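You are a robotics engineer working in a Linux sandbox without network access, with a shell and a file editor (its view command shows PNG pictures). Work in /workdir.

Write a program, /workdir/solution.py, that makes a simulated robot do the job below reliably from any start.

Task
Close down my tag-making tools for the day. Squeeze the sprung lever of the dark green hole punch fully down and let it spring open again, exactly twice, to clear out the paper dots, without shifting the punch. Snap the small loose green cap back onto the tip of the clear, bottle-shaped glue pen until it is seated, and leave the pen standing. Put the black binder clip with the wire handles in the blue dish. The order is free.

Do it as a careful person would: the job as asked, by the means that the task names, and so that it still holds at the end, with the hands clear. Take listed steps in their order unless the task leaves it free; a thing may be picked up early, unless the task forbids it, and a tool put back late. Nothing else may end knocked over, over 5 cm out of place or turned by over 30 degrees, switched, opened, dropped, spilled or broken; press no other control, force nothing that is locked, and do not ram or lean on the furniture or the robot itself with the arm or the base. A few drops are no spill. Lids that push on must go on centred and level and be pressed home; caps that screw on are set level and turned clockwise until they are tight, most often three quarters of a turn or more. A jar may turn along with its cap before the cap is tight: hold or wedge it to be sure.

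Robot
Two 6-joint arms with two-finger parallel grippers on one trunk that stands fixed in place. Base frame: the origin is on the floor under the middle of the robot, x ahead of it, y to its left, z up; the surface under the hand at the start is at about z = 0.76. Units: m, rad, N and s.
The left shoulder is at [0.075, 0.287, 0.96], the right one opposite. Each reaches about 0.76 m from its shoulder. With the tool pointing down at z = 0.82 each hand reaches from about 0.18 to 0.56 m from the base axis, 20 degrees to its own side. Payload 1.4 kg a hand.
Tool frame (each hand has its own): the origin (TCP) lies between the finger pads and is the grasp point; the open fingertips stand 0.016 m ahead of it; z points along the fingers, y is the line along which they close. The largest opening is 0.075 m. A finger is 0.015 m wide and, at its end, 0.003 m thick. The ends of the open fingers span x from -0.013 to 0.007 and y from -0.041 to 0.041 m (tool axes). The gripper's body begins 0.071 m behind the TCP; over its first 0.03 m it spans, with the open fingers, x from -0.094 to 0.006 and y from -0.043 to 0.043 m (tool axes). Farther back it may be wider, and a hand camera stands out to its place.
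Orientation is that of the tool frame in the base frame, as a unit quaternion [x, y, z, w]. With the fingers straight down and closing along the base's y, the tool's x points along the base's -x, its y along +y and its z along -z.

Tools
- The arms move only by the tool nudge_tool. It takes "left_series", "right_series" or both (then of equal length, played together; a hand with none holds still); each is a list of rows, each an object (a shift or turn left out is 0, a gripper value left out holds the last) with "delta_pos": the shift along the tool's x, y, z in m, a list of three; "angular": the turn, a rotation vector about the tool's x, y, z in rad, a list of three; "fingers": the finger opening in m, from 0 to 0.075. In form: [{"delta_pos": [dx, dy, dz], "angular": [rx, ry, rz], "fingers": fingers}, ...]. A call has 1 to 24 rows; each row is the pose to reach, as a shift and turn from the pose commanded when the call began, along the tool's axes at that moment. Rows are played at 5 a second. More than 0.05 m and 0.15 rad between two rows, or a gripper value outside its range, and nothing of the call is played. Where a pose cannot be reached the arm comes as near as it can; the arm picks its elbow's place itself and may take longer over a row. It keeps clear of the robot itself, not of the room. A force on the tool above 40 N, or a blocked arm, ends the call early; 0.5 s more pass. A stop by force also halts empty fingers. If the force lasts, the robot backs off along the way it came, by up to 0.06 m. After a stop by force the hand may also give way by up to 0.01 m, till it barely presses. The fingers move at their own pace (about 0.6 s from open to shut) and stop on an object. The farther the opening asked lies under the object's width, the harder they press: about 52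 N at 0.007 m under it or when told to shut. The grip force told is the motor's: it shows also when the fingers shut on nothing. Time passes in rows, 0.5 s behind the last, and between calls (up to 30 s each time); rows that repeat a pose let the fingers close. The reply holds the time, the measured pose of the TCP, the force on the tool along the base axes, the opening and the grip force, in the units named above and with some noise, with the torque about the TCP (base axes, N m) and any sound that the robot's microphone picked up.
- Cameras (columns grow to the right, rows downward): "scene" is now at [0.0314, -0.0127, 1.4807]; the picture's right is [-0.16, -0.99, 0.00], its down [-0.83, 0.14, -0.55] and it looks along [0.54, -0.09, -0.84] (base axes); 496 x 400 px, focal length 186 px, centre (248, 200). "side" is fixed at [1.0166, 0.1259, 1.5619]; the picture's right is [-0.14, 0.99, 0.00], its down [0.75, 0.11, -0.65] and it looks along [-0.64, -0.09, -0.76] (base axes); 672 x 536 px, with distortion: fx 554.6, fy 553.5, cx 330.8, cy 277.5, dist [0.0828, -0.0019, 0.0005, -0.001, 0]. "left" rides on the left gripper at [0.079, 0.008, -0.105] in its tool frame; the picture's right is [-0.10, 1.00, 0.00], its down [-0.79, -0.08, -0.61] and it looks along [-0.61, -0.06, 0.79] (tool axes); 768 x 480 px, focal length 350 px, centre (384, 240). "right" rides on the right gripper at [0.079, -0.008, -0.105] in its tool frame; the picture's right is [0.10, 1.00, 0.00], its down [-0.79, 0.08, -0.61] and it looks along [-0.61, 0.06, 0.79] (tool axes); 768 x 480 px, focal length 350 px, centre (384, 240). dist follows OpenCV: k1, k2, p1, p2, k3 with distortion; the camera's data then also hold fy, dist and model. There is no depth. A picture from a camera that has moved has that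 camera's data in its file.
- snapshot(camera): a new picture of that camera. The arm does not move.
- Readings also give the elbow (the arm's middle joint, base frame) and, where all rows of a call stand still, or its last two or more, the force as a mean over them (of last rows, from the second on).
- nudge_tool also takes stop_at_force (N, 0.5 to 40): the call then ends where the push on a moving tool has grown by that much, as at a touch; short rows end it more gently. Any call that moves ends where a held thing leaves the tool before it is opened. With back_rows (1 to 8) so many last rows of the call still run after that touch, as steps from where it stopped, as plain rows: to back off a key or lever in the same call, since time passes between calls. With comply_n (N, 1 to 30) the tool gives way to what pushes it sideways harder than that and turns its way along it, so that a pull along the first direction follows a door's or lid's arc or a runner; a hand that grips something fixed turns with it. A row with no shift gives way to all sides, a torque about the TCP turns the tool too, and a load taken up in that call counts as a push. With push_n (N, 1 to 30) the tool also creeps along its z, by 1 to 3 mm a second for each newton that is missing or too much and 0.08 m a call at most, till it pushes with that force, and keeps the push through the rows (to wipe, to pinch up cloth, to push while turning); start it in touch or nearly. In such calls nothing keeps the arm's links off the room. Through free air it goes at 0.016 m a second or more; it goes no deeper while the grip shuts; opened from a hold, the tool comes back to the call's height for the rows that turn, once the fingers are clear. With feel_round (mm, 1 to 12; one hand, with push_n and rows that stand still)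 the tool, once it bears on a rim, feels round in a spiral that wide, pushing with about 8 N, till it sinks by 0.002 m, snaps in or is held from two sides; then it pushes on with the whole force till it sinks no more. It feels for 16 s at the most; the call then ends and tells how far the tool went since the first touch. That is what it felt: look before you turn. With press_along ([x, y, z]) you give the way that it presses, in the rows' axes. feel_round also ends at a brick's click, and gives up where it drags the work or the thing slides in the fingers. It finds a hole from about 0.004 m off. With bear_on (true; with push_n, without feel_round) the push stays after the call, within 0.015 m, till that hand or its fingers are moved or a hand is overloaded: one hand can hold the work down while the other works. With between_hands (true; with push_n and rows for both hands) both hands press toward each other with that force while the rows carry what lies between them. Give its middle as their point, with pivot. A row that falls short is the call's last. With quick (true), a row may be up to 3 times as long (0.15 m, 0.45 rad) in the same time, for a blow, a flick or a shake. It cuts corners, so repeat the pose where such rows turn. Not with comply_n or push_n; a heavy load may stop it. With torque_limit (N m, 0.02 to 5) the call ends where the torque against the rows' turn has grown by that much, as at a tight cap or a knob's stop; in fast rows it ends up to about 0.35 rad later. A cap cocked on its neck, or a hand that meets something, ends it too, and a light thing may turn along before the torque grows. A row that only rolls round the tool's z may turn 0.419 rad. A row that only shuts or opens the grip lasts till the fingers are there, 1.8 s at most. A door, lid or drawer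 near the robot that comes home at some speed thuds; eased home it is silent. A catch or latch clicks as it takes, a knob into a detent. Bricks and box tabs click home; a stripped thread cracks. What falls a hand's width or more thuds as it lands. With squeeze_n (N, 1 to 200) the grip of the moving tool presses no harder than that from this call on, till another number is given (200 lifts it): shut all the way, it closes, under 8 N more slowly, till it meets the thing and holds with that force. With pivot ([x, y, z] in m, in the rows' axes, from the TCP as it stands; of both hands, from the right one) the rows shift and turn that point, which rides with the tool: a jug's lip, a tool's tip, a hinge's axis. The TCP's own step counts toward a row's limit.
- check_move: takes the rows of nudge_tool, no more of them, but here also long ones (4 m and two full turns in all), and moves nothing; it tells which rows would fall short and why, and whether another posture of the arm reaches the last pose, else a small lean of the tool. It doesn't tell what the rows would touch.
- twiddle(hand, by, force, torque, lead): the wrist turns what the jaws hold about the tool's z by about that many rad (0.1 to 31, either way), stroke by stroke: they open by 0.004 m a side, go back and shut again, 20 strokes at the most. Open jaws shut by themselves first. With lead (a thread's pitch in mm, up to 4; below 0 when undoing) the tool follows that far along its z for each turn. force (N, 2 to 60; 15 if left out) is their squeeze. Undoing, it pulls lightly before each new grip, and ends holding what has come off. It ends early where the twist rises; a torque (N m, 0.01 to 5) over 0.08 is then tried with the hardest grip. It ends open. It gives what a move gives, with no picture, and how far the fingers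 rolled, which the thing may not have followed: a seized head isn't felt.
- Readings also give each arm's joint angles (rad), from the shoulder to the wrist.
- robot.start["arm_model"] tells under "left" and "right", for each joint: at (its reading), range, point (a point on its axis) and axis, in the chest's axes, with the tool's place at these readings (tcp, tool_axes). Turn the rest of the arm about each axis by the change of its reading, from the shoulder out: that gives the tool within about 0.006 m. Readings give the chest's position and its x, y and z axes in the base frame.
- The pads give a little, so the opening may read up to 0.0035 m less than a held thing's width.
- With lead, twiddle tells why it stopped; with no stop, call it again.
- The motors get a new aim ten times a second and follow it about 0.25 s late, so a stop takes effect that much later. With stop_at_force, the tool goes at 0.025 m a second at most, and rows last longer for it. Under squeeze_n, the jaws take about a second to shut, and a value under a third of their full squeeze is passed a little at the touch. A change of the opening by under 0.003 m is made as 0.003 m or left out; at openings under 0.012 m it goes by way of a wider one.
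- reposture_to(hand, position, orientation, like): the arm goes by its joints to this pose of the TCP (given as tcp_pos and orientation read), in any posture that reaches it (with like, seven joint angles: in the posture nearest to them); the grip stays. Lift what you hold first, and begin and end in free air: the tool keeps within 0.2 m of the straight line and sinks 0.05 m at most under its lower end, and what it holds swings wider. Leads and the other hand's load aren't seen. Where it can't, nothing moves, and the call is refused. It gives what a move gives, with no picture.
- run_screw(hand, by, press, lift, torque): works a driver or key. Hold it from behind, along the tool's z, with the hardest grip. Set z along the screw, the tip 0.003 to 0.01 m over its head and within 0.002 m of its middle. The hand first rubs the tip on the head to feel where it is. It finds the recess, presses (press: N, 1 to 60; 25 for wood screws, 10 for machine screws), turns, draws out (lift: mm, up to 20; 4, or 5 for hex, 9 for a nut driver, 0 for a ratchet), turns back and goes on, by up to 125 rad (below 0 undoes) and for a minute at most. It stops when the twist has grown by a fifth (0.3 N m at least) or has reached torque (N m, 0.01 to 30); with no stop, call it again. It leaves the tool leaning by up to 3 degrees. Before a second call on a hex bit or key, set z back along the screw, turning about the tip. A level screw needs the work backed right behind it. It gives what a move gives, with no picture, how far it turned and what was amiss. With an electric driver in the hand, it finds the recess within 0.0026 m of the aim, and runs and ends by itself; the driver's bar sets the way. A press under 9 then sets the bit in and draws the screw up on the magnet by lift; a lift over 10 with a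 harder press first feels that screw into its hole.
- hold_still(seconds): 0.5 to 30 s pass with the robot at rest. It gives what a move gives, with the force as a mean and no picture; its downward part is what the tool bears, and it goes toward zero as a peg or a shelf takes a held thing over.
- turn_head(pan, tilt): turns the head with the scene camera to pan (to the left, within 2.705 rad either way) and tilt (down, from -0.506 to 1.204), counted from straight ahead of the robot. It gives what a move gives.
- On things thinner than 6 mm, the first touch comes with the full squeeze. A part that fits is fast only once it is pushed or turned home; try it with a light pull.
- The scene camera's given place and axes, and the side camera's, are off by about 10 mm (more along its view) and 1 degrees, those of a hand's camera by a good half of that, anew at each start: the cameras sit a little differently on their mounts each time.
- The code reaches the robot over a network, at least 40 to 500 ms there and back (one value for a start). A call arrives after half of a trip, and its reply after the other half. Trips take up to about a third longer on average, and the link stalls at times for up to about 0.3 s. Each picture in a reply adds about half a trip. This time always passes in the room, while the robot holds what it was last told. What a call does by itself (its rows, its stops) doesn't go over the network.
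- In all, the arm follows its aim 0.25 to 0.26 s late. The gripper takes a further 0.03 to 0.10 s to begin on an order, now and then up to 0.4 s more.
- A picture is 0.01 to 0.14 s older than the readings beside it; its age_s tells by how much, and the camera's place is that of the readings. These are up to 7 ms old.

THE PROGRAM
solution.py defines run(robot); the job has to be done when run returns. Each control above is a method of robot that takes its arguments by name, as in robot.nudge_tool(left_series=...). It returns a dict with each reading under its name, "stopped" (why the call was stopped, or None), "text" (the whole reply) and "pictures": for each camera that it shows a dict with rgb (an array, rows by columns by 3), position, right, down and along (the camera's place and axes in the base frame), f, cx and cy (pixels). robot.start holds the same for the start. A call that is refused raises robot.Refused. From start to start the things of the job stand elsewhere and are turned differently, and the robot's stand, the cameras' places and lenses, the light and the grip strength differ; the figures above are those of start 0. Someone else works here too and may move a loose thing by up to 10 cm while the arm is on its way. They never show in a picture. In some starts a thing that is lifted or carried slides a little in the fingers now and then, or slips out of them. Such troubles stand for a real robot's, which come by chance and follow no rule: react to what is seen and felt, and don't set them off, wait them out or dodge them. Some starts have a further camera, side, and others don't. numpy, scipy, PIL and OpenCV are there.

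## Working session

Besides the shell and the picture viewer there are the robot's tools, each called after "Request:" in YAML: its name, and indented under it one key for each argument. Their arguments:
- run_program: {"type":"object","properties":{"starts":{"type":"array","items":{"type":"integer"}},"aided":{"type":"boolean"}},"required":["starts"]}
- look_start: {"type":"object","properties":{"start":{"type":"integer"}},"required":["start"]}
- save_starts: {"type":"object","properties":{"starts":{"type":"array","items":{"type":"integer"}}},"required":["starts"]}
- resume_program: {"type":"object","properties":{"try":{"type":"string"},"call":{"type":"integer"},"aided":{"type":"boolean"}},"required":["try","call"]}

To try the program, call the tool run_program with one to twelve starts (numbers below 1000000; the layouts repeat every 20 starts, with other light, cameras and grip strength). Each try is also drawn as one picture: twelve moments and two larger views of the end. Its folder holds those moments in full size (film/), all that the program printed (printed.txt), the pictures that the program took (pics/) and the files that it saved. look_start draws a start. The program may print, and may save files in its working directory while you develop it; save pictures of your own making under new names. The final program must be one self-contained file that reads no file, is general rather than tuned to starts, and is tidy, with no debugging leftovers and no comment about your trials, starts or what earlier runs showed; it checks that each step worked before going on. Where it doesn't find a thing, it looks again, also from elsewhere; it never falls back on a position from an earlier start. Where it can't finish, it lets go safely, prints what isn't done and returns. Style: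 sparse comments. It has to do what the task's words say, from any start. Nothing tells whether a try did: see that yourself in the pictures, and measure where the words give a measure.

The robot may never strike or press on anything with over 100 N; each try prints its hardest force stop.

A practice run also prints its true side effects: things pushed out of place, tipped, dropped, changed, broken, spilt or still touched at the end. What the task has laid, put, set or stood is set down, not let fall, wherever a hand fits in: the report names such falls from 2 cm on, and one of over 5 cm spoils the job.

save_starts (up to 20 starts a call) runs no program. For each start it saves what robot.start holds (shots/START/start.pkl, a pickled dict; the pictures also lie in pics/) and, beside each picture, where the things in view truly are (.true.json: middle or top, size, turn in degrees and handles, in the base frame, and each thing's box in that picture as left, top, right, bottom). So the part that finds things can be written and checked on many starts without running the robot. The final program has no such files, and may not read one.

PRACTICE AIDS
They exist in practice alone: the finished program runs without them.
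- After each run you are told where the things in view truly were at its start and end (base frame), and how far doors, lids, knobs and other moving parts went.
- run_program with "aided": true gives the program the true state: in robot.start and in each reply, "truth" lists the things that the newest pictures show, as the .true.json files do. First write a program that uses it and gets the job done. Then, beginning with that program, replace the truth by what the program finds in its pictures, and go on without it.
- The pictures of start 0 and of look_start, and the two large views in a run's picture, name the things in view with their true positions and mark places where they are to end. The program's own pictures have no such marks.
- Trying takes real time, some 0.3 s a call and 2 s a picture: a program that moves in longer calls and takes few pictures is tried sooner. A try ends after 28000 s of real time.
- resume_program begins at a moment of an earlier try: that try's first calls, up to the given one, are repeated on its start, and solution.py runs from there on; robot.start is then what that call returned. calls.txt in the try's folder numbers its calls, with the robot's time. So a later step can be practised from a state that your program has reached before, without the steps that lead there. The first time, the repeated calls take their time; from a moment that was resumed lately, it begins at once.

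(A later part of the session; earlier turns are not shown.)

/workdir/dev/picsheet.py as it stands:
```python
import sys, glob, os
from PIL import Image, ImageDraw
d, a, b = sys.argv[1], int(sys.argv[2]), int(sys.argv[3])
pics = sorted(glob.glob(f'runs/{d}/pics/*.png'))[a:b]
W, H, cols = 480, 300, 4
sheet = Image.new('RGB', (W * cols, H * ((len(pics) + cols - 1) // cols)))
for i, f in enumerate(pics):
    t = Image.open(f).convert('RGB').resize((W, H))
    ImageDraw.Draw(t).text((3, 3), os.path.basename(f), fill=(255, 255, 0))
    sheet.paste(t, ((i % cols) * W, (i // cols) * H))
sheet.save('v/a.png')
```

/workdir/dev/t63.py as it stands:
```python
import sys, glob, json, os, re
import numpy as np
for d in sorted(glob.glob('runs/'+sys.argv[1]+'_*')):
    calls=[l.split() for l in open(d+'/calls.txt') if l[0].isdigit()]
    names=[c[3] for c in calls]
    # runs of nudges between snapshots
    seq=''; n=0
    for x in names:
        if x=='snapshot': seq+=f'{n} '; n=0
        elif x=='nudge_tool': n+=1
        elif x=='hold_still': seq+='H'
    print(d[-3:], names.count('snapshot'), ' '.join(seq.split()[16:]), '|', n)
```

View /workdir/v/a.png

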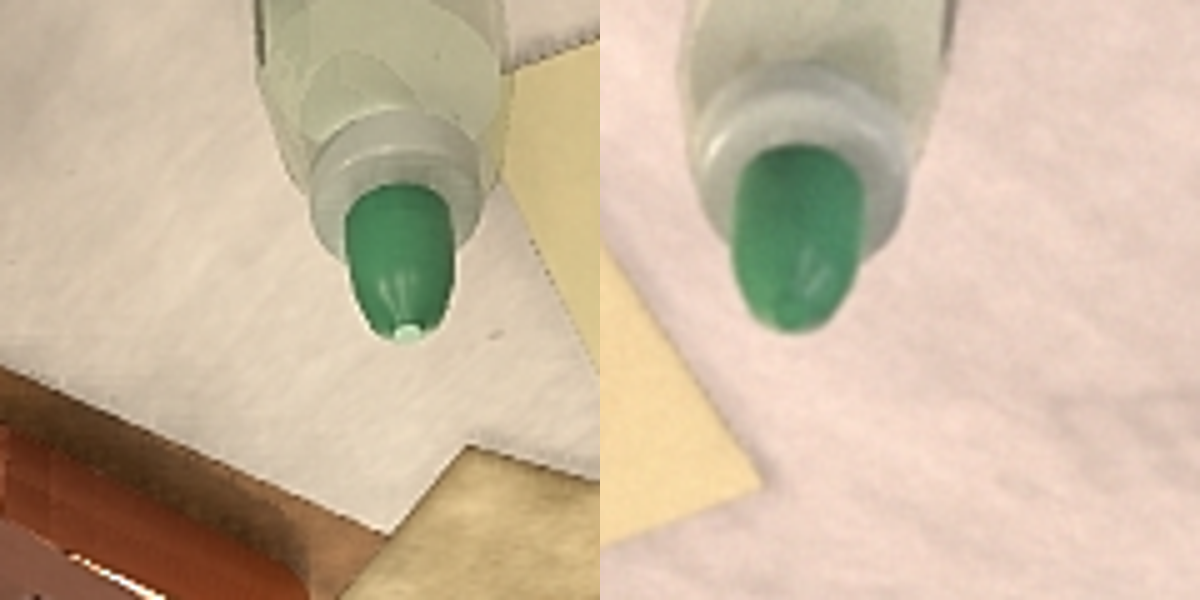

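Request:
run_program:
  starts: [7440,7441,7442,7443,7444,7445,7446,7447,7448,7449]

```text
start 7440: the program ran to its end; ended at 458 s after 311 calls; force stops 0; side effects: none; picture: runs/051_start7440/film.png
truly, at the start (base frame, m): punch lever middle [0.333, -0.191, 0.81], turned to -0.0 degrees (shut 0.0, open 22.0); glue pen middle [0.382, -0.062, 0.817], turned -58.0 degrees; binder clip middle [0.433, 0.09, 0.768], turned 45.0 degrees; blue sorting dish middle [0.722, 0.173, 0.776], turned -109.0 degrees; one-hole punch middle [0.322, -0.18, 0.78], turned -135.0 degrees; cap of the glue pen middle [0.481, -0.014, 0.769], turned -135.0 degrees; stapler arm middle [0.461, -0.359, 0.774], turned to -0.0 degrees (shut 0.0, open 7.0); staple magazine middle [0.444, -0.373, 0.774], turned to -0.0 degrees (shut 0.0, open 4.0); rose-gold stapler middle [0.437, -0.382, 0.774], turned -32.0 degrees; cream hang card with a checked header middle [0.582, -0.235, 0.762], turned -130.0 degrees; brown kraft card middle [0.475, -0.388, 0.76], turned -101.0 degrees; plain white card middle [0.608, -0.244, 0.76], turned -142.0 degrees; aged tan card middle [0.547, -0.356, 0.761], turned -180.0 degrees; blue side tab of the game carton middle [0.662, -0.139, 0.772], turned to -0.0 degrees (shut -5.0, open 150.0); strip of tape backing middle [0.555, -0.381, 0.762], its own corners [[0.557, -0.366, 0.763], [0.546, -0.392, 0.762], [0.552, -0.396, 0.762], [0.564, -0.368, 0.763]], 100% lying open; strip of white gauze middle [0.223, -0.477, 0.761], its own corners [[0.257, -0.412, 0.761], [0.16, -0.521, 0.76], [0.187, -0.544, 0.76], [0.283, -0.434, 0.762]], 96% lying open
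truly, at the end (base frame, m): punch lever middle [0.333, -0.191, 0.81], turned to -0.0 degrees (shut 0.0, open 22.0); glue pen middle [0.38, -0.06, 0.817], turned -58.0 degrees; binder clip middle [0.715, 0.17, 0.772], turned 76.0 degrees; blue sorting dish middle [0.722, 0.173, 0.776], turned -109.0 degrees; strip of white gauze middle [0.223, -0.477, 0.761], its own corners [[0.257, -0.412, 0.761], [0.16, -0.521, 0.76], [0.187, -0.544, 0.76], [0.283, -0.434, 0.762]], 96% lying open; art brush middle [0.35, -0.612, 0.765], turned -45.0 degrees; rose-gold stapler middle [0.437, -0.382, 0.774], turned -32.0 degrees; staple magazine middle [0.444, -0.373, 0.774], turned to -0.0 degrees (shut 0.0, open 4.0); pale yellow card middle [0.456, -0.495, 0.76], turned -141.0 degrees; stapler arm middle [0.461, -0.359, 0.774], turned to -0.0 degrees (shut 0.0, open 7.0); brown kraft card middle [0.475, -0.388, 0.76], turned -101.0 degrees; cut-out tea card middle [0.488, -0.555, 0.764], turned -149.0 degrees; open white scrap box middle [0.513, -0.565, 0.782], turned -139.0 degrees; narrow dust flap of the white box middle [0.553, -0.515, 0.81], turned to -0.0 degrees (shut 155.0, open 0.0); piece of inked corrugated board middle [0.55, -0.486, 0.762], turned -135.0 degrees; strip of peeled liner middle [0.546, -0.496, 0.764], turned -152.0 degrees
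truly, parts that move: punch lever turns from 0 (shut) to 22 (open) degrees: -0 at the start, -0 to 22 on the way, -0 at the end; stapler arm turns from 0 (shut) to 7 (open) degrees: -0 at the start, -0 to -0 on the way, -0 at the end; staple magazine turns from 0 (shut) to 4 (open) degrees: -0 at the start, -0 to -0 on the way, -0 at the end; blue side tab of the game carton turns from -5 (shut) to 150 (open) degrees: -0 at the start, -0 to -0 on the way, -0 at the end; narrow dust flap of the white box turns from 155 (shut) to 0 (open) degrees: -0 at the start, -0 to -0 on the way, -0 at the end; barcode flap of the game carton turns from -5 (shut) to 150 (open) degrees: -0 at the start, -0 to -0 on the way, -0 at the end

start 7441: the program ran to its end; ended at 264 s after 189 calls; force stops 0; side effects: bead dish was pushed out of place; picture: runs/051_start7441/film.png
truly, at the start (base frame, m): punch lever middle [0.333, -0.12, 0.81], turned to -0.0 degrees (shut 0.0, open 22.0); glue pen middle [0.479, -0.064, 0.817], turned 123.0 degrees; binder clip middle [0.483, 0.199, 0.768], turned 127.0 degrees; blue sorting dish middle [0.547, 0.121, 0.776], turned -53.0 degrees; one-hole punch middle [0.322, -0.11, 0.78], turned -135.0 degrees; cap of the glue pen middle [0.481, 0.057, 0.769], turned -135.0 degrees; staple magazine middle [0.444, -0.302, 0.774], turned to -0.0 degrees (shut 0.0, open 4.0); stapler arm middle [0.461, -0.288, 0.774], turned to -0.0 degrees (shut 0.0, open 7.0); rose-gold stapler middle [0.437, -0.311, 0.774], turned -32.0 degrees; brown kraft card middle [0.475, -0.318, 0.76], turned -101.0 degrees; strip of white gauze middle [0.223, -0.407, 0.761], its own corners [[0.257, -0.341, 0.761], [0.16, -0.45, 0.76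], [0.187, -0.473, 0.76], [0.283, -0.363, 0.762]], 96% lying open; cream hang card with a checked header middle [0.582, -0.164, 0.762], turned -130.0 degrees; aged tan card middle [0.547, -0.285, 0.761], turned -180.0 degrees; strip of tape backing middle [0.555, -0.31, 0.762], its own corners [[0.557, -0.296, 0.763], [0.546, -0.321, 0.762], [0.552, -0.326, 0.762], [0.564, -0.298, 0.763]], 100% lying open; plain white card middle [0.608, -0.173, 0.76], turned -142.0 degrees; pale yellow card middle [0.456, -0.424, 0.76], turned -141.0 degrees
truly, at the end (base frame, m): punch lever middle [0.333, -0.12, 0.81], turned to -0.0 degrees (shut 0.0, open 22.0); glue pen middle [0.48, -0.065, 0.817], turned 125.0 degrees; binder clip middle [0.448, 0.125, 0.772], turned 66.0 degrees; blue sorting dish middle [0.455, 0.124, 0.776], turned -32.0 degrees; strip of white gauze middle [0.223, -0.407, 0.761], its own corners [[0.257, -0.341, 0.761], [0.16, -0.45, 0.76], [0.187, -0.473, 0.76], [0.283, -0.363, 0.762]], 96% lying open; art brush middle [0.35, -0.541, 0.765], turned -45.0 degrees; pale yellow card middle [0.456, -0.424, 0.76], turned -141.0 degrees; rose-gold stapler middle [0.437, -0.311, 0.774], turned -32.0 degrees; cut-out tea card middle [0.488, -0.484, 0.764], turned -149.0 degrees; open white scrap box middle [0.513, -0.495, 0.782], turned -139.0 degrees; staple magazine middle [0.444, -0.302, 0.774], turned to -0.0 degrees (shut 0.0, open 4.0); narrow dust flap of the white box middle [0.553, -0.444, 0.81], turned to -0.0 degrees (shut 155.0, open 0.0); stapler arm middle [0.461, -0.288, 0.774], turned to -0.0 degrees (shut 0.0, open 7.0); cut-out ticket card middle [0.525, -0.524, 0.764], turned -123.0 degrees; brown kraft card middle [0.475, -0.318, 0.76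], turned -101.0 degrees; cap of the craft glue middle [0.609, -0.468, 0.884], turned 177.0 degrees
truly, parts that move: punch lever turns from 0 (shut) to 22 (open) degrees: -0 at the start, -0 to 22 on the way, -0 at the end; staple magazine turns from 0 (shut) to 4 (open) degrees: -0 at the start, -0 to -0 on the way, -0 at the end; stapler arm turns from 0 (shut) to 7 (open) degrees: -0 at the start, -0 to -0 on the way, -0 at the end; narrow dust flap of the white box turns from 155 (shut) to 0 (open) degrees: -0 at the start, -0 to -0 on the way, -0 at the end; blue side tab of the game carton turns from -5 (shut) to 150 (open) degrees: -0 at the start, -0 to -0 on the way, -0 at the end; barcode flap of the game carton turns from -5 (shut) to 150 (open) degrees: -0 at the start, -0 to -0 on the way, -0 at the end

start 7442: the program ran to its end; ended at 281 s after 166 calls; force stops 0; side effects: none; picture: runs/051_start7442/film.png
truly, at the start (base frame, m): punch lever middle [0.297, -0.156, 0.81], turned to -0.0 degrees (shut 0.0, open 22.0); glue pen middle [0.387, 0.057, 0.817], turned -159.0 degrees; binder clip middle [0.5, 0.138, 0.768], turned 18.0 degrees; blue sorting dish middle [0.615, 0.086, 0.776], turned 20.0 degrees; one-hole punch middle [0.286, -0.145, 0.78], turned -135.0 degrees; cap of the glue pen middle [0.445, 0.021, 0.769], turned -135.0 degrees; stapler arm middle [0.426, -0.324, 0.774], turned to -0.0 degrees (shut 0.0, open 7.0); staple magazine middle [0.408, -0.338, 0.774], turned to -0.0 degrees (shut 0.0, open 4.0); rose-gold stapler middle [0.402, -0.347, 0.774], turned -32.0 degrees; cream hang card with a checked header middle [0.547, -0.199, 0.762], turned -130.0 degrees; brown kraft card middle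 [0.439, -0.353, 0.76], turned -101.0 degrees; plain white card middle [0.573, -0.209, 0.76], turned -142.0 degrees; aged tan card middle [0.512, -0.32, 0.761], turned -180.0 degrees; blue side tab of the game carton middle [0.626, -0.104, 0.772], turned to -0.0 degrees (shut -5.0, open 150.0); strip of tape backing middle [0.52, -0.346, 0.762], its own corners [[0.522, -0.331, 0.763], [0.51, -0.357, 0.762], [0.517, -0.361, 0.762], [0.528, -0.333, 0.763]], 100% lying open; thin torn strip middle [0.561, -0.347, 0.76], its own corners [[0.565, -0.325, 0.76], [0.546, -0.367, 0.76], [0.549, -0.369, 0.76], [0.565, -0.349, 0.76]], 100% lying open
truly, at the end (base frame, m): punch lever middle [0.298, -0.155, 0.81], turned to -0.0 degrees (shut 0.0, open 22.0); glue pen middle [0.387, 0.057, 0.817], turned -158.0 degrees; binder clip middle [0.608, 0.09, 0.772], turned 70.0 degrees; blue sorting dish middle [0.615, 0.086, 0.776], turned 20.0 degrees; art brush middle [0.315, -0.576, 0.765], turned -45.0 degrees; pale yellow card middle [0.421, -0.46, 0.76], turned -141.0 degrees; rose-gold stapler middle [0.402, -0.347, 0.774], turned -32.0 degrees; staple magazine middle [0.408, -0.338, 0.774], turned to -0.0 degrees (shut 0.0, open 4.0); cut-out tea card middle [0.452, -0.519, 0.764], turned -149.0 degrees; stapler arm middle [0.426, -0.324, 0.774], turned to -0.0 degrees (shut 0.0, open 7.0); open white scrap box middle [0.477, -0.53, 0.782], turned -139.0 degrees; brown kraft card middle [0.439, -0.353, 0.76], turned -101.0 degrees; narrow dust flap of the white box middle [0.518, -0.48, 0.81], turned to -0.0 degrees (shut 155.0, open 0.0); cut-out ticket card middle [0.49, -0.56, 0.764], turned -123.0 degrees; strip of peeled liner middle [0.51, -0.461, 0.764], turned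 -152.0 degrees; piece of inked corrugated board middle [0.515, -0.451, 0.762], turned -135.0 degrees
truly, parts that move: punch lever turns from 0 (shut) to 22 (open) degrees: -0 at the start, -0 to 22 on the way, -0 at the end; stapler arm turns from 0 (shut) to 7 (open) degrees: -0 at the start, -0 to -0 on the way, -0 at the end; staple magazine turns from 0 (shut) to 4 (open) degrees: -0 at the start, -0 to -0 on the way, -0 at the end; blue side tab of the game carton turns from -5 (shut) to 150 (open) degrees: -0 at the start, -0 to -0 on the way, -0 at the end; narrow dust flap of the white box turns from 155 (shut) to 0 (open) degrees: -0 at the start, -0 to -0 on the way, -0 at the end; barcode flap of the game carton turns from -5 (shut) to 150 (open) degrees: -0 at the start, -0 to -0 on the way, -0 at the end

start 7443: the program ran to its end; ended at 341 s after 204 calls; force stops 0; side effects: none; picture: runs/051_start7443/film.png
truly, at the start (base frame, m): punch lever middle [0.262, -0.191, 0.81], turned to -0.0 degrees (shut 0.0, open 22.0); glue pen middle [0.438, -0.062, 0.817], turned -107.0 degrees; binder clip middle [0.351, 0.071, 0.768], turned -72.0 degrees; blue sorting dish middle [0.535, 0.25, 0.776], turned -57.0 degrees; one-hole punch middle [0.251, -0.18, 0.78], turned -135.0 degrees; cap of the glue pen middle [0.41, -0.014, 0.769], turned -135.0 degrees; stapler arm middle [0.39, -0.359, 0.774], turned to -0.0 degrees (shut 0.0, open 7.0); staple magazine middle [0.373, -0.373, 0.774], turned to -0.0 degrees (shut 0.0, open 4.0); cream hang card with a checked header middle [0.511, -0.235, 0.762], turned -130.0 degrees; rose-gold stapler middle [0.366, -0.382, 0.774], turned -32.0 degrees; plain white card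 middle [0.538, -0.244, 0.76], turned -142.0 degrees; brown kraft card middle [0.404, -0.388, 0.76], turned -101.0 degrees; aged tan card middle [0.477, -0.356, 0.761], turned -180.0 degrees; blue side tab of the game carton middle [0.591, -0.14, 0.772], turned to -0.0 degrees (shut -5.0, open 150.0); strip of tape backing middle [0.485, -0.381, 0.762], its own corners [[0.486, -0.366, 0.763], [0.475, -0.392, 0.762], [0.482, -0.396, 0.762], [0.493, -0.368, 0.763]], 100% lying open; windmill postage stamp middle [0.587, -0.266, 0.762], turned -131.0 degrees
truly, at the end (base frame, m): punch lever middle [0.262, -0.191, 0.81], turned to -0.0 degrees (shut 0.0, open 22.0); glue pen middle [0.439, -0.066, 0.817], turned -106.0 degrees; binder clip middle [0.538, 0.248, 0.772], turned -96.0 degrees; blue sorting dish middle [0.535, 0.25, 0.776], turned -57.0 degrees; strip of white gauze middle [0.152, -0.477, 0.761], its own corners [[0.186, -0.412, 0.761], [0.089, -0.521, 0.76], [0.116, -0.544, 0.76], [0.213, -0.434, 0.762]], 96% lying open; rose-gold stapler middle [0.366, -0.382, 0.774], turned -32.0 degrees; art brush middle [0.279, -0.612, 0.765], turned -45.0 degrees; pale yellow card middle [0.385, -0.495, 0.76], turned -141.0 degrees; staple magazine middle [0.373, -0.373, 0.774], turned to -0.0 degrees (shut 0.0, open 4.0); stapler arm middle [0.39, -0.359, 0.774], turned to -0.0 degrees (shut 0.0, open 7.0); cut-out tea card middle [0.417, -0.555, 0.764], turned -149.0 degrees; brown kraft card middle [0.404, -0.388, 0.76], turned -101.0 degrees; narrow dust flap of the white box middle [0.482, -0.515, 0.81], turned to -0.0 degrees (shut 155.0, open 0.0); open white scrap box middle [0.442, -0.565, 0.782], turned -139.0 degrees; piece of inked corrugated board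 middle [0.479, -0.486, 0.762], turned -135.0 degrees; strip of peeled liner middle [0.475, -0.497, 0.764], turned -152.0 degrees
truly, parts that move: punch lever turns from 0 (shut) to 22 (open) degrees: -0 at the start, -0 to 22 on the way, -0 at the end; stapler arm turns from 0 (shut) to 7 (open) degrees: -0 at the start, -0 to -0 on the way, -0 at the end; staple magazine turns from 0 (shut) to 4 (open) degrees: -0 at the start, -0 to -0 on the way, -0 at the end; blue side tab of the game carton turns from -5 (shut) to 150 (open) degrees: -0 at the start, -0 to -0 on the way, -0 at the end; narrow dust flap of the white box turns from 155 (shut) to 0 (open) degrees: -0 at the start, -0 to -0 on the way, -0 at the end; barcode flap of the game carton turns from -5 (shut) to 150 (open) degrees: -0 at the start, -0 to -0 on the way, -0 at the end

start 7444: the program ran to its end; ended at 266 s after 182 calls; force stops 0; side effects: none; picture: runs/051_start7444/film.png
truly, at the start (base frame, m): punch lever middle [0.333, -0.12, 0.81], turned to -0.0 degrees (shut 0.0, open 22.0); glue pen middle [0.413, -0.072, 0.817], turned -169.0 degrees; binder clip middle [0.589, 0.025, 0.768], turned -161.0 degrees; blue sorting dish middle [0.642, 0.354, 0.776], turned 28.0 degrees; one-hole punch middle [0.322, -0.11, 0.78], turned -135.0 degrees; cap of the glue pen middle [0.481, 0.057, 0.769], turned -135.0 degrees; staple magazine middle [0.444, -0.302, 0.774], turned to -0.0 degrees (shut 0.0, open 4.0); stapler arm middle [0.461, -0.288, 0.774], turned to -0.0 degrees (shut 0.0, open 7.0); rose-gold stapler middle [0.437, -0.311, 0.774], turned -32.0 degrees; brown kraft card middle [0.475, -0.318, 0.76], turned -101.0 degrees; cream hang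 card with a checked header middle [0.582, -0.164, 0.762], turned -130.0 degrees; aged tan card middle [0.547, -0.285, 0.761], turned -180.0 degrees; strip of tape backing middle [0.555, -0.31, 0.762], its own corners [[0.557, -0.296, 0.763], [0.546, -0.321, 0.762], [0.552, -0.326, 0.762], [0.564, -0.298, 0.763]], 100% lying open; plain white card middle [0.608, -0.173, 0.76], turned -142.0 degrees; pale yellow card middle [0.456, -0.424, 0.76], turned -141.0 degrees; thin torn strip middle [0.596, -0.312, 0.76], its own corners [[0.601, -0.289, 0.76], [0.582, -0.332, 0.76], [0.585, -0.334, 0.76], [0.601, -0.314, 0.76]], 100% lying open
truly, at the end (base frame, m): punch lever middle [0.334, -0.119, 0.81], turned to -0.0 degrees (shut 0.0, open 22.0); glue pen middle [0.414, -0.072, 0.817], turned -169.0 degrees; binder clip middle [0.647, 0.351, 0.772], turned -85.0 degrees; blue sorting dish middle [0.642, 0.354, 0.776], turned 28.0 degrees; art brush middle [0.35, -0.541, 0.765], turned -45.0 degrees; pale yellow card middle [0.456, -0.424, 0.76], turned -141.0 degrees; rose-gold stapler middle [0.437, -0.311, 0.774], turned -32.0 degrees; cut-out tea card middle [0.488, -0.484, 0.764], turned -149.0 degrees; staple magazine middle [0.444, -0.302, 0.774], turned to -0.0 degrees (shut 0.0, open 4.0); open white scrap box middle [0.513, -0.495, 0.782], turned -139.0 degrees; stapler arm middle [0.461, -0.288, 0.774], turned to -0.0 degrees (shut 0.0, open 7.0); narrow dust flap of the white box middle [0.553, -0.444, 0.81], turned to -0.0 degrees (shut 155.0, open 0.0); brown kraft card middle [0.475, -0.318, 0.76], turned -101.0 degrees; cut-out ticket card middle [0.525, -0.524, 0.764], turned -123.0 degrees; strip of peeled liner middle [0.546, -0.426, 0.764],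 turned -152.0 degrees; piece of inked corrugated board middle [0.55, -0.416, 0.762], turned -135.0 degrees
truly, parts that move: punch lever turns from 0 (shut) to 22 (open) degrees: -0 at the start, -0 to 22 on the way, -0 at the end; staple magazine turns from 0 (shut) to 4 (open) degrees: -0 at the start, -0 to -0 on the way, -0 at the end; stapler arm turns from 0 (shut) to 7 (open) degrees: -0 at the start, -0 to -0 on the way, -0 at the end; narrow dust flap of the white box turns from 155 (shut) to 0 (open) degrees: -0 at the start, -0 to -0 on the way, -0 at the end; blue side tab of the game carton turns from -5 (shut) to 150 (open) degrees: -0 at the start, -0 to -0 on the way, -0 at the end; barcode flap of the game carton turns from -5 (shut) to 150 (open) degrees: -0 at the start, -0 to -0 on the way, -0 at the end

start 7445: the program ran to its end; ended at 245 s after 176 calls; force stops 0; side effects: none; picture: runs/051_start7445/film.png
truly, at the start (base frame, m): punch lever middle [0.297, -0.156, 0.81], turned to -0.0 degrees (shut 0.0, open 22.0); glue pen middle [0.313, -0.044, 0.817], turned -104.0 degrees; binder clip middle [0.467, 0.087, 0.768], turned 22.0 degrees; blue sorting dish middle [0.641, 0.234, 0.776], turned 15.0 degrees; one-hole punch middle [0.286, -0.145, 0.78], turned -135.0 degrees; cap of the glue pen middle [0.445, 0.021, 0.769], turned -135.0 degrees; stapler arm middle [0.426, -0.324, 0.774], turned to -0.0 degrees (shut 0.0, open 7.0); staple magazine middle [0.408, -0.338, 0.774], turned to -0.0 degrees (shut 0.0, open 4.0); rose-gold stapler middle [0.402, -0.347, 0.774], turned -32.0 degrees; cream hang card with a checked header middle [0.547, -0.199, 0.762], turned -130.0 degrees; brown kraft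 card middle [0.439, -0.353, 0.76], turned -101.0 degrees; plain white card middle [0.573, -0.209, 0.76], turned -142.0 degrees; aged tan card middle [0.512, -0.32, 0.761], turned -180.0 degrees; blue side tab of the game carton middle [0.626, -0.104, 0.772], turned to -0.0 degrees (shut -5.0, open 150.0); strip of tape backing middle [0.52, -0.346, 0.762], its own corners [[0.522, -0.331, 0.763], [0.51, -0.357, 0.762], [0.517, -0.361, 0.762], [0.528, -0.333, 0.763]], 100% lying open; windmill postage stamp middle [0.622, -0.23, 0.762], turned -131.0 degrees
truly, at the end (base frame, m): punch lever middle [0.297, -0.155, 0.81], turned to -0.0 degrees (shut 0.0, open 22.0); glue pen middle [0.312, -0.043, 0.817], turned -104.0 degrees; binder clip middle [0.633, 0.234, 0.772], turned 83.0 degrees; blue sorting dish middle [0.64, 0.234, 0.776], turned 14.0 degrees; art brush middle [0.315, -0.576, 0.765], turned -45.0 degrees; pale yellow card middle [0.421, -0.46, 0.76], turned -141.0 degrees; rose-gold stapler middle [0.402, -0.347, 0.774], turned -32.0 degrees; staple magazine middle [0.408, -0.338, 0.774], turned to -0.0 degrees (shut 0.0, open 4.0); cut-out tea card middle [0.452, -0.519, 0.764], turned -149.0 degrees; stapler arm middle [0.426, -0.324, 0.774], turned to -0.0 degrees (shut 0.0, open 7.0); open white scrap box middle [0.477, -0.53, 0.782], turned -139.0 degrees; narrow dust flap of the white box middle [0.518, -0.48, 0.81], turned to -0.0 degrees (shut 155.0, open 0.0); brown kraft card middle [0.439, -0.353, 0.76], turned -101.0 degrees; cut-out ticket card middle [0.49, -0.56, 0.764], turned -123.0 degrees; strip of peeled liner middle [0.51, -0.461, 0.764], turned -152.0 degrees; piece of inked corrugated board middle [0.515, -0.451, 0.762], turned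 -135.0 degrees
truly, parts that move: punch lever turns from 0 (shut) to 22 (open) degrees: -0 at the start, -0 to 22 on the way, -0 at the end; stapler arm turns from 0 (shut) to 7 (open) degrees: -0 at the start, -0 to -0 on the way, -0 at the end; staple magazine turns from 0 (shut) to 4 (open) degrees: -0 at the start, -0 to -0 on the way, -0 at the end; blue side tab of the game carton turns from -5 (shut) to 150 (open) degrees: -0 at the start, -0 to -0 on the way, -0 at the end; narrow dust flap of the white box turns from 155 (shut) to 0 (open) degrees: -0 at the start, -0 to -0 on the way, -0 at the end; barcode flap of the game carton turns from -5 (shut) to 150 (open) degrees: -0 at the start, -0 to -0 on the way, -0 at the end

start 7446: the program ran to its end; ended at 294 s after 196 calls; force stops 0; side effects: none; picture: runs/051_start7446/film.png
truly, at the start (base frame, m): punch lever middle [0.262, -0.191, 0.81], turned to -0.0 degrees (shut 0.0, open 22.0); glue pen middle [0.342, 0.013, 0.817], turned 3.0 degrees; binder clip middle [0.357, 0.117, 0.768], turned 119.0 degrees; blue sorting dish middle [0.651, 0.216, 0.776], turned 72.0 degrees; one-hole punch middle [0.251, -0.18, 0.78], turned -135.0 degrees; cap of the glue pen middle [0.41, -0.014, 0.769], turned -135.0 degrees; cream hang card with a checked header middle [0.511, -0.235, 0.762], turned -130.0 degrees; stapler arm middle [0.39, -0.359, 0.774], turned to -0.0 degrees (shut 0.0, open 7.0); staple magazine middle [0.373, -0.373, 0.774], turned to -0.0 degrees (shut 0.0, open 4.0); rose-gold stapler middle [0.366, -0.382, 0.774], turned -32.0 degrees; plain white card middle [0.538, -0.244, 0.76], turned -142.0 degrees; blue side tab of the game carton middle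 [0.591, -0.14, 0.772], turned to -0.0 degrees (shut -5.0, open 150.0); brown kraft card middle [0.404, -0.388, 0.76], turned -101.0 degrees; aged tan card middle [0.477, -0.356, 0.761], turned -180.0 degrees; barcode flap of the game carton middle [0.63, -0.061, 0.772], turned to -0.0 degrees (shut -5.0, open 150.0); windmill postage stamp middle [0.587, -0.266, 0.762], turned -131.0 degrees
truly, at the end (base frame, m): punch lever middle [0.262, -0.191, 0.81], turned to -0.0 degrees (shut 0.0, open 22.0); glue pen middle [0.342, 0.013, 0.817], turned 3.0 degrees; binder clip middle [0.644, 0.216, 0.772], turned 83.0 degrees; blue sorting dish middle [0.651, 0.216, 0.776], turned 72.0 degrees; rose-gold stapler middle [0.366, -0.382, 0.774], turned -32.0 degrees; pale yellow card middle [0.385, -0.495, 0.76], turned -141.0 degrees; staple magazine middle [0.373, -0.373, 0.774], turned to -0.0 degrees (shut 0.0, open 4.0); art brush middle [0.279, -0.612, 0.765], turned -45.0 degrees; stapler arm middle [0.39, -0.359, 0.774], turned to -0.0 degrees (shut 0.0, open 7.0); cut-out tea card middle [0.417, -0.555, 0.764], turned -149.0 degrees; brown kraft card middle [0.404, -0.388, 0.76], turned -101.0 degrees; narrow dust flap of the white box middle [0.482, -0.515, 0.81], turned to -0.0 degrees (shut 155.0, open 0.0); open white scrap box middle [0.442, -0.565, 0.782], turned -139.0 degrees; cap of the craft glue middle [0.539, -0.539, 0.884], turned 177.0 degrees; piece of inked corrugated board middle [0.479, -0.486, 0.762], turned -135.0 degrees; strip of peeled liner middle [0.475, -0.497, 0.764], turned -152.0 degrees
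truly, parts that move: punch lever turns from 0 (shut) to 22 (open) degrees: -0 at the start, -0 to 22 on the way, -0 at the end; stapler arm turns from 0 (shut) to 7 (open) degrees: -0 at the start, -0 to -0 on the way, -0 at the end; staple magazine turns from 0 (shut) to 4 (open) degrees: -0 at the start, -0 to -0 on the way, -0 at the end; blue side tab of the game carton turns from -5 (shut) to 150 (open) degrees: -0 at the start, -0 to -0 on the way, -0 at the end; barcode flap of the game carton turns from -5 (shut) to 150 (open) degrees: -0 at the start, -0 to -0 on the way, -0 at the end; narrow dust flap of the white box turns from 155 (shut) to 0 (open) degrees: -0 at the start, -0 to -0 on the way, -0 at the end

start 7447: the program ran to its end; ended at 307 s after 208 calls; force stops 0; side effects: glue pen/cap tipped; picture: runs/051_start7447/film.png
truly, at the start (base frame, m): punch lever middle [0.297, -0.156, 0.81], turned to -0.0 degrees (shut 0.0, open 22.0); glue pen middle [0.463, -0.035, 0.817], turned 15.0 degrees; binder clip middle [0.538, 0.12, 0.768], turned 128.0 degrees; blue sorting dish middle [0.66, 0.204, 0.776], turned -37.0 degrees; one-hole punch middle [0.286, -0.145, 0.78], turned -135.0 degrees; cap of the glue pen middle [0.445, 0.021, 0.769], turned -135.0 degrees; stapler arm middle [0.426, -0.324, 0.774], turned to -0.0 degrees (shut 0.0, open 7.0); staple magazine middle [0.408, -0.337, 0.774], turned to -0.0 degrees (shut 0.0, open 4.0); rose-gold stapler middle [0.402, -0.347, 0.774], turned -32.0 degrees; cream hang card with a checked header middle [0.547, -0.199, 0.762], turned -130.0 degrees; brown kraft card middle [0.439, -0.353, 0.76], turned -101.0 degrees; plain white card middle [0.573, -0.209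, 0.76], turned -142.0 degrees; aged tan card middle [0.512, -0.32, 0.761], turned -180.0 degrees; strip of white gauze middle [0.187, -0.442, 0.761], its own corners [[0.221, -0.377, 0.761], [0.124, -0.485, 0.76], [0.152, -0.509, 0.76], [0.248, -0.398, 0.762]], 96% lying open; strip of tape backing middle [0.52, -0.346, 0.762], its own corners [[0.522, -0.331, 0.763], [0.51, -0.357, 0.762], [0.517, -0.361, 0.762], [0.528, -0.333, 0.763]], 100% lying open; blue side tab of the game carton middle [0.626, -0.104, 0.772], turned to -0.0 degrees (shut -5.0, open 150.0)
truly, at the end (base frame, m): punch lever middle [0.298, -0.155, 0.81], turned to -0.0 degrees (shut 0.0, open 22.0); glue pen middle [0.463, -0.035, 0.817], turned 15.0 degrees; binder clip middle [0.652, 0.203, 0.774], turned 81.0 degrees; blue sorting dish middle [0.66, 0.204, 0.776], turned -37.0 degrees; strip of white gauze middle [0.187, -0.442, 0.761], its own corners [[0.221, -0.377, 0.761], [0.124, -0.485, 0.76], [0.152, -0.509, 0.76], [0.248, -0.398, 0.762]], 96% lying open; art brush middle [0.315, -0.576, 0.765], turned -45.0 degrees; pale yellow card middle [0.421, -0.46, 0.76], turned -141.0 degrees; rose-gold stapler middle [0.402, -0.347, 0.774], turned -32.0 degrees; staple magazine middle [0.408, -0.337, 0.774], turned to -0.0 degrees (shut 0.0, open 4.0); cut-out tea card middle [0.452, -0.519, 0.764], turned -149.0 degrees; open white scrap box middle [0.477, -0.53, 0.782], turned -139.0 degrees; stapler arm middle [0.426, -0.324, 0.774], turned to -0.0 degrees (shut 0.0, open 7.0); narrow dust flap of the white box middle [0.518, -0.48, 0.81], turned to -0.0 degrees (shut 155.0, open 0.0); brown kraft card middle [0.439, -0.353, 0.76], turned -101.0 degrees; cut-out ticket card middle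 [0.49, -0.56, 0.764], turned -123.0 degrees; strip of peeled liner middle [0.51, -0.461, 0.764], turned -152.0 degrees
truly, parts that move: punch lever turns from 0 (shut) to 22 (open) degrees: -0 at the start, -0 to 22 on the way, -0 at the end; stapler arm turns from 0 (shut) to 7 (open) degrees: -0 at the start, -0 to -0 on the way, -0 at the end; staple magazine turns from 0 (shut) to 4 (open) degrees: -0 at the start, -0 to -0 on the way, -0 at the end; blue side tab of the game carton turns from -5 (shut) to 150 (open) degrees: -0 at the start, -0 to -0 on the way, -0 at the end; narrow dust flap of the white box turns from 155 (shut) to 0 (open) degrees: -0 at the start, -0 to -0 on the way, -0 at the end; barcode flap of the game carton turns from -5 (shut) to 150 (open) degrees: -0 at the start, -0 to -0 on the way, -0 at the end
Not done: capping the glue pen (the cap lies where no hand can stand it up).

start 7448: the program ran to its end; ended at 298 s after 194 calls; force stops 0; side effects: none; picture: runs/051_start7448/film.png
truly, at the start (base frame, m): punch lever middle [0.333, -0.191, 0.81], turned to -0.0 degrees (shut 0.0, open 22.0); glue pen middle [0.545, -0.042, 0.817], turned 165.0 degrees; binder clip middle [0.482, 0.156, 0.768], turned 96.0 degrees; blue sorting dish middle [0.629, 0.198, 0.776], turned 54.0 degrees; one-hole punch middle [0.322, -0.18, 0.78], turned -135.0 degrees; cap of the glue pen middle [0.481, -0.014, 0.769], turned -135.0 degrees; stapler arm middle [0.461, -0.359, 0.774], turned to -0.0 degrees (shut 0.0, open 7.0); staple magazine middle [0.444, -0.373, 0.774], turned to -0.0 degrees (shut 0.0, open 4.0); rose-gold stapler middle [0.437, -0.382, 0.774], turned -32.0 degrees; cream hang card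 with a checked header middle [0.582, -0.235, 0.762], turned -130.0 degrees; brown kraft card middle [0.475, -0.388, 0.76], turned -101.0 degrees; plain white card middle [0.608, -0.244, 0.76], turned -142.0 degrees
truly, at the end (base frame, m): punch lever middle [0.333, -0.191, 0.81], turned to -0.0 degrees (shut 0.0, open 22.0); glue pen middle [0.546, -0.042, 0.817], turned 163.0 degrees; binder clip middle [0.622, 0.198, 0.772], turned 79.0 degrees; blue sorting dish middle [0.629, 0.198, 0.776], turned 54.0 degrees; strip of white gauze middle [0.223, -0.477, 0.761], its own corners [[0.257, -0.412, 0.761], [0.16, -0.521, 0.76], [0.187, -0.544, 0.76], [0.283, -0.434, 0.762]], 96% lying open; art brush middle [0.35, -0.612, 0.765], turned -45.0 degrees; rose-gold stapler middle [0.437, -0.382, 0.774], turned -32.0 degrees; pale yellow card middle [0.456, -0.495, 0.76], turned -141.0 degrees; staple magazine middle [0.444, -0.373, 0.774], turned to -0.0 degrees (shut 0.0, open 4.0); stapler arm middle [0.461, -0.359, 0.774], turned to -0.0 degrees (shut 0.0, open 7.0); brown kraft card middle [0.475, -0.388, 0.76], turned -101.0 degrees; cut-out tea card middle [0.488, -0.555, 0.764], turned -149.0 degrees; open white scrap box middle [0.513, -0.565, 0.782], turned -139.0 degrees; narrow dust flap of the white box middle [0.553, -0.515, 0.81], turned to -0.0 degrees (shut 155.0, open 0.0); piece of inked corrugated board middle [0.55, -0.486, 0.762], turned -135.0 degrees; strip of peeled liner middle [0.546, -0.496, 0.764], turned -152.0 degrees
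truly, parts that move: punch lever turns from 0 (shut) to 22 (open) degrees: -0 at the start, -0 to 22 on the way, -0 at the end; stapler arm turns from 0 (shut) to 7 (open) degrees: -0 at the start, -0 to -0 on the way, -0 at the end; staple magazine turns from 0 (shut) to 4 (open) degrees: -0 at the start, -0 to -0 on the way, -0 at the end; narrow dust flap of the white box turns from 155 (shut) to 0 (open) degrees: -0 at the start, -0 to -0 on the way, -0 at the end; barcode flap of the game carton turns from -5 (shut) to 150 (open) degrees: -0 at the start, -0 to -0 on the way, -0 at the end; blue side tab of the game carton turns from -5 (shut) to 150 (open) degrees: -0 at the start, -0 to -0 on the way, -0 at the end

start 7449: the program ran to its end; ended at 262 s after 170 calls; force stops 0; side effects: none; picture: runs/051_start7449/film.png
truly, at the start (base frame, m): punch lever middle [0.333, -0.191, 0.81], turned to -0.0 degrees (shut 0.0, open 22.0); glue pen middle [0.351, 0.012, 0.817], turned -33.0 degrees; binder clip middle [0.591, 0.062, 0.768], turned 40.0 degrees; blue sorting dish middle [0.639, 0.205, 0.776], turned 36.0 degrees; one-hole punch middle [0.322, -0.18, 0.78], turned -135.0 degrees; cap of the glue pen middle [0.481, -0.014, 0.769], turned -135.0 degrees; stapler arm middle [0.461, -0.359, 0.774], turned to -0.0 degrees (shut 0.0, open 7.0); staple magazine middle [0.444, -0.373, 0.774], turned to -0.0 degrees (shut 0.0, open 4.0); rose-gold stapler middle [0.437, -0.382, 0.774], turned -32.0 degrees; cream hang card with a checked header middle [0.582, -0.235, 0.762], turned -130.0 degrees; brown kraft card middle [0.475, -0.388, 0.76], turned -101.0 degrees; plain white card middle [0.608, -0.244, 0.76], turned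 -142.0 degrees; aged tan card middle [0.547, -0.356, 0.761], turned -180.0 degrees; blue side tab of the game carton middle [0.662, -0.139, 0.772], turned to -0.0 degrees (shut -5.0, open 150.0); strip of tape backing middle [0.555, -0.381, 0.762], its own corners [[0.557, -0.366, 0.763], [0.546, -0.392, 0.762], [0.552, -0.396, 0.762], [0.564, -0.368, 0.763]], 100% lying open; strip of white gauze middle [0.223, -0.477, 0.761], its own corners [[0.257, -0.412, 0.761], [0.16, -0.521, 0.76], [0.187, -0.544, 0.76], [0.283, -0.434, 0.762]], 96% lying open
truly, at the end (base frame, m): punch lever middle [0.333, -0.191, 0.81], turned to -0.0 degrees (shut 0.0, open 22.0); glue pen middle [0.352, 0.012, 0.817], turned -33.0 degrees; binder clip middle [0.631, 0.206, 0.772], turned 80.0 degrees; blue sorting dish middle [0.639, 0.205, 0.776], turned 36.0 degrees; strip of white gauze middle [0.223, -0.477, 0.761], its own corners [[0.257, -0.412, 0.761], [0.16, -0.521, 0.76], [0.187, -0.544, 0.76], [0.283, -0.434, 0.762]], 96% lying open; art brush middle [0.35, -0.612, 0.765], turned -45.0 degrees; rose-gold stapler middle [0.437, -0.382, 0.774], turned -32.0 degrees; pale yellow card middle [0.456, -0.495, 0.76], turned -141.0 degrees; staple magazine middle [0.444, -0.373, 0.774], turned to -0.0 degrees (shut 0.0, open 4.0); stapler arm middle [0.461, -0.359, 0.774], turned to -0.0 degrees (shut 0.0, open 7.0); brown kraft card middle [0.475, -0.388, 0.76], turned -101.0 degrees; cut-out tea card middle [0.488, -0.555, 0.764], turned -149.0 degrees; open white scrap box middle [0.513, -0.565, 0.782], turned -139.0 degrees; narrow dust flap of the white box middle [0.553, -0.515, 0.81], turned to -0.0 degrees (shut 155.0, open 0.0); piece of inked corrugated board middle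 [0.55, -0.486, 0.762], turned -135.0 degrees; strip of peeled liner middle [0.546, -0.496, 0.764], turned -152.0 degrees
truly, parts that move: punch lever turns from 0 (shut) to 22 (open) degrees: -0 at the start, -0 to 22 on the way, -0 at the end; stapler arm turns from 0 (shut) to 7 (open) degrees: -0 at the start, -0 to -0 on the way, -0 at the end; staple magazine turns from 0 (shut) to 4 (open) degrees: -0 at the start, -0 to -0 on the way, -0 at the end; blue side tab of the game carton turns from -5 (shut) to 150 (open) degrees: -0 at the start, -0 to -0 on the way, -0 at the end; narrow dust flap of the white box turns from 155 (shut) to 0 (open) degrees: -0 at the start, -0 to -0 on the way, -0 at the end; barcode flap of the game carton turns from -5 (shut) to 150 (open) degrees: -0 at the start, -0 to -0 on the way, -0 at the end
```

View /workdir/runs/051_start7441/film.png

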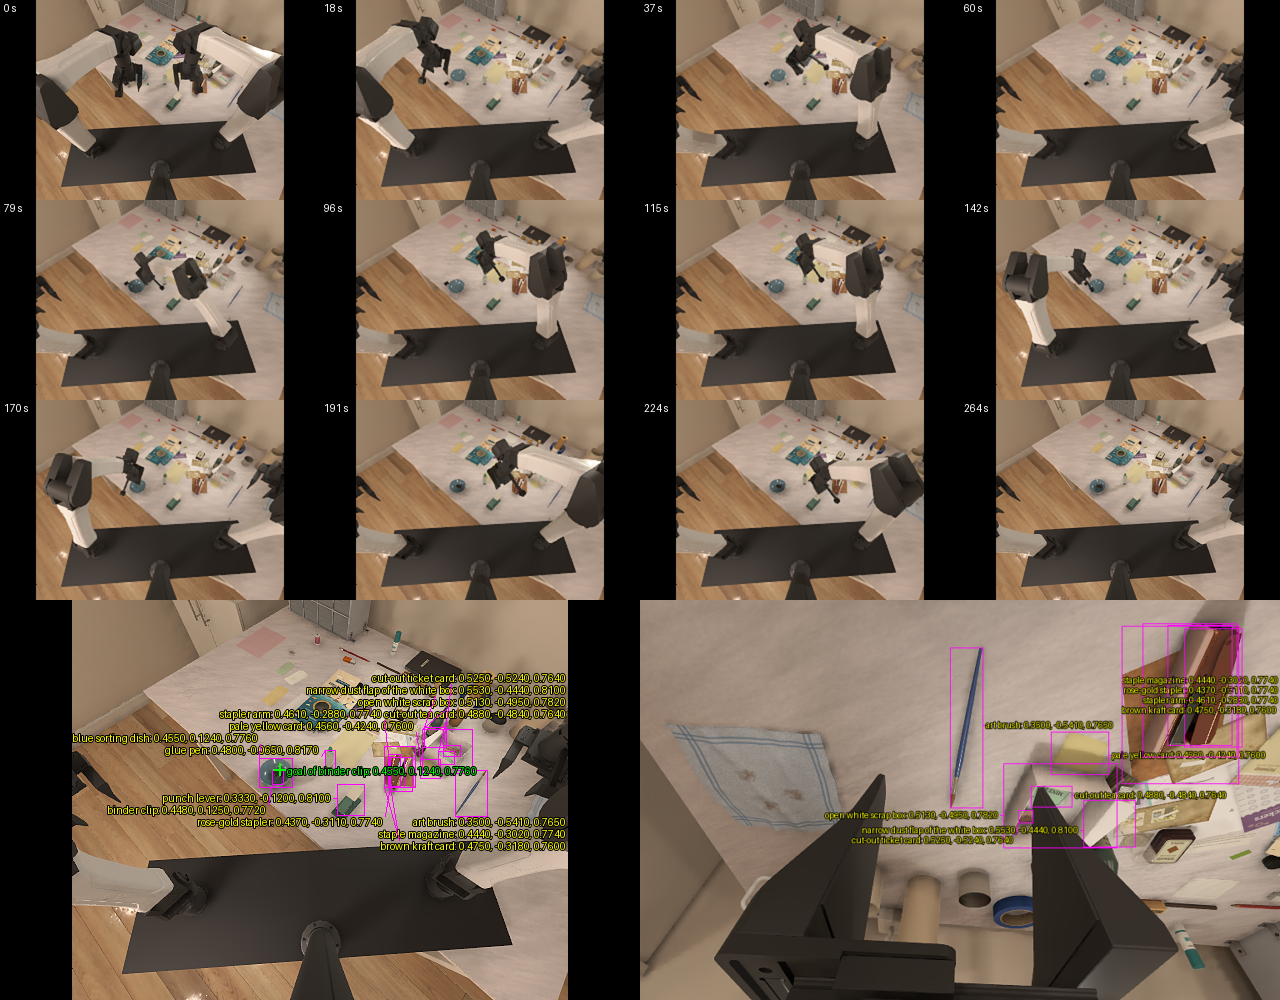

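```bash
cd /workdir && python3 dev/t63.py 051; ls runs/051_start7441/pics/*.png | wc -l;  ls runs/051_start7447/pics/*.png | wc -l; python3 dev/picsheet.py 051_start7441 19 43
```

```text
440 55 2 3 1 1 3 6 2 3 31 1 1 7 1 35 1 1 14 1 1 2 3 1 1 3 6 24 1 3 1 8 3 5 2 2 1 21 20 3 1 | 1
441 41 2 3 1 1 5 6 2 3 23 4 1 6 2 1 1 1 2 4 2 2 1 21 20 2 2 | 1
442 36 2 3 1 1 3 5 22 2 3 1 6 2 4 2 2 1 20 20 2 2 | 1
443 41 2 3 1 1 4 8 33 2 3 3 1 1 2 3 1 6 2 4 2 2 1 24 21 2 2 | 1
444 36 2 3 1 1 4 8 30 2 3 1 7 2 5 2 2 1 20 20 2 2 | 1
445 37 2 3 1 1 2 5 4 23 1 3 1 6 2 4 2 2 1 20 25 3 1 | 1
446 42 2 4 1 1 6 5 2 28 2 3 3 1 1 2 4 1 5 3 4 2 2 1 20 19 2 2 | 1
447 45 2 3 1 1 3 6 10 1 1 1 3 1 1 7 HH6 1 1 2 3 1 7 3 4 2 3 1 22 23 3 | 1
448 37 2 3 1 1 3 8 5 3 30 2 3 1 7 3 5 3 1 22 20 2 2 | 1
449 35 2 3 1 1 3 6 22 4 1 6 2 5 2 2 1 20 21 2 2 | 1
45
49
```

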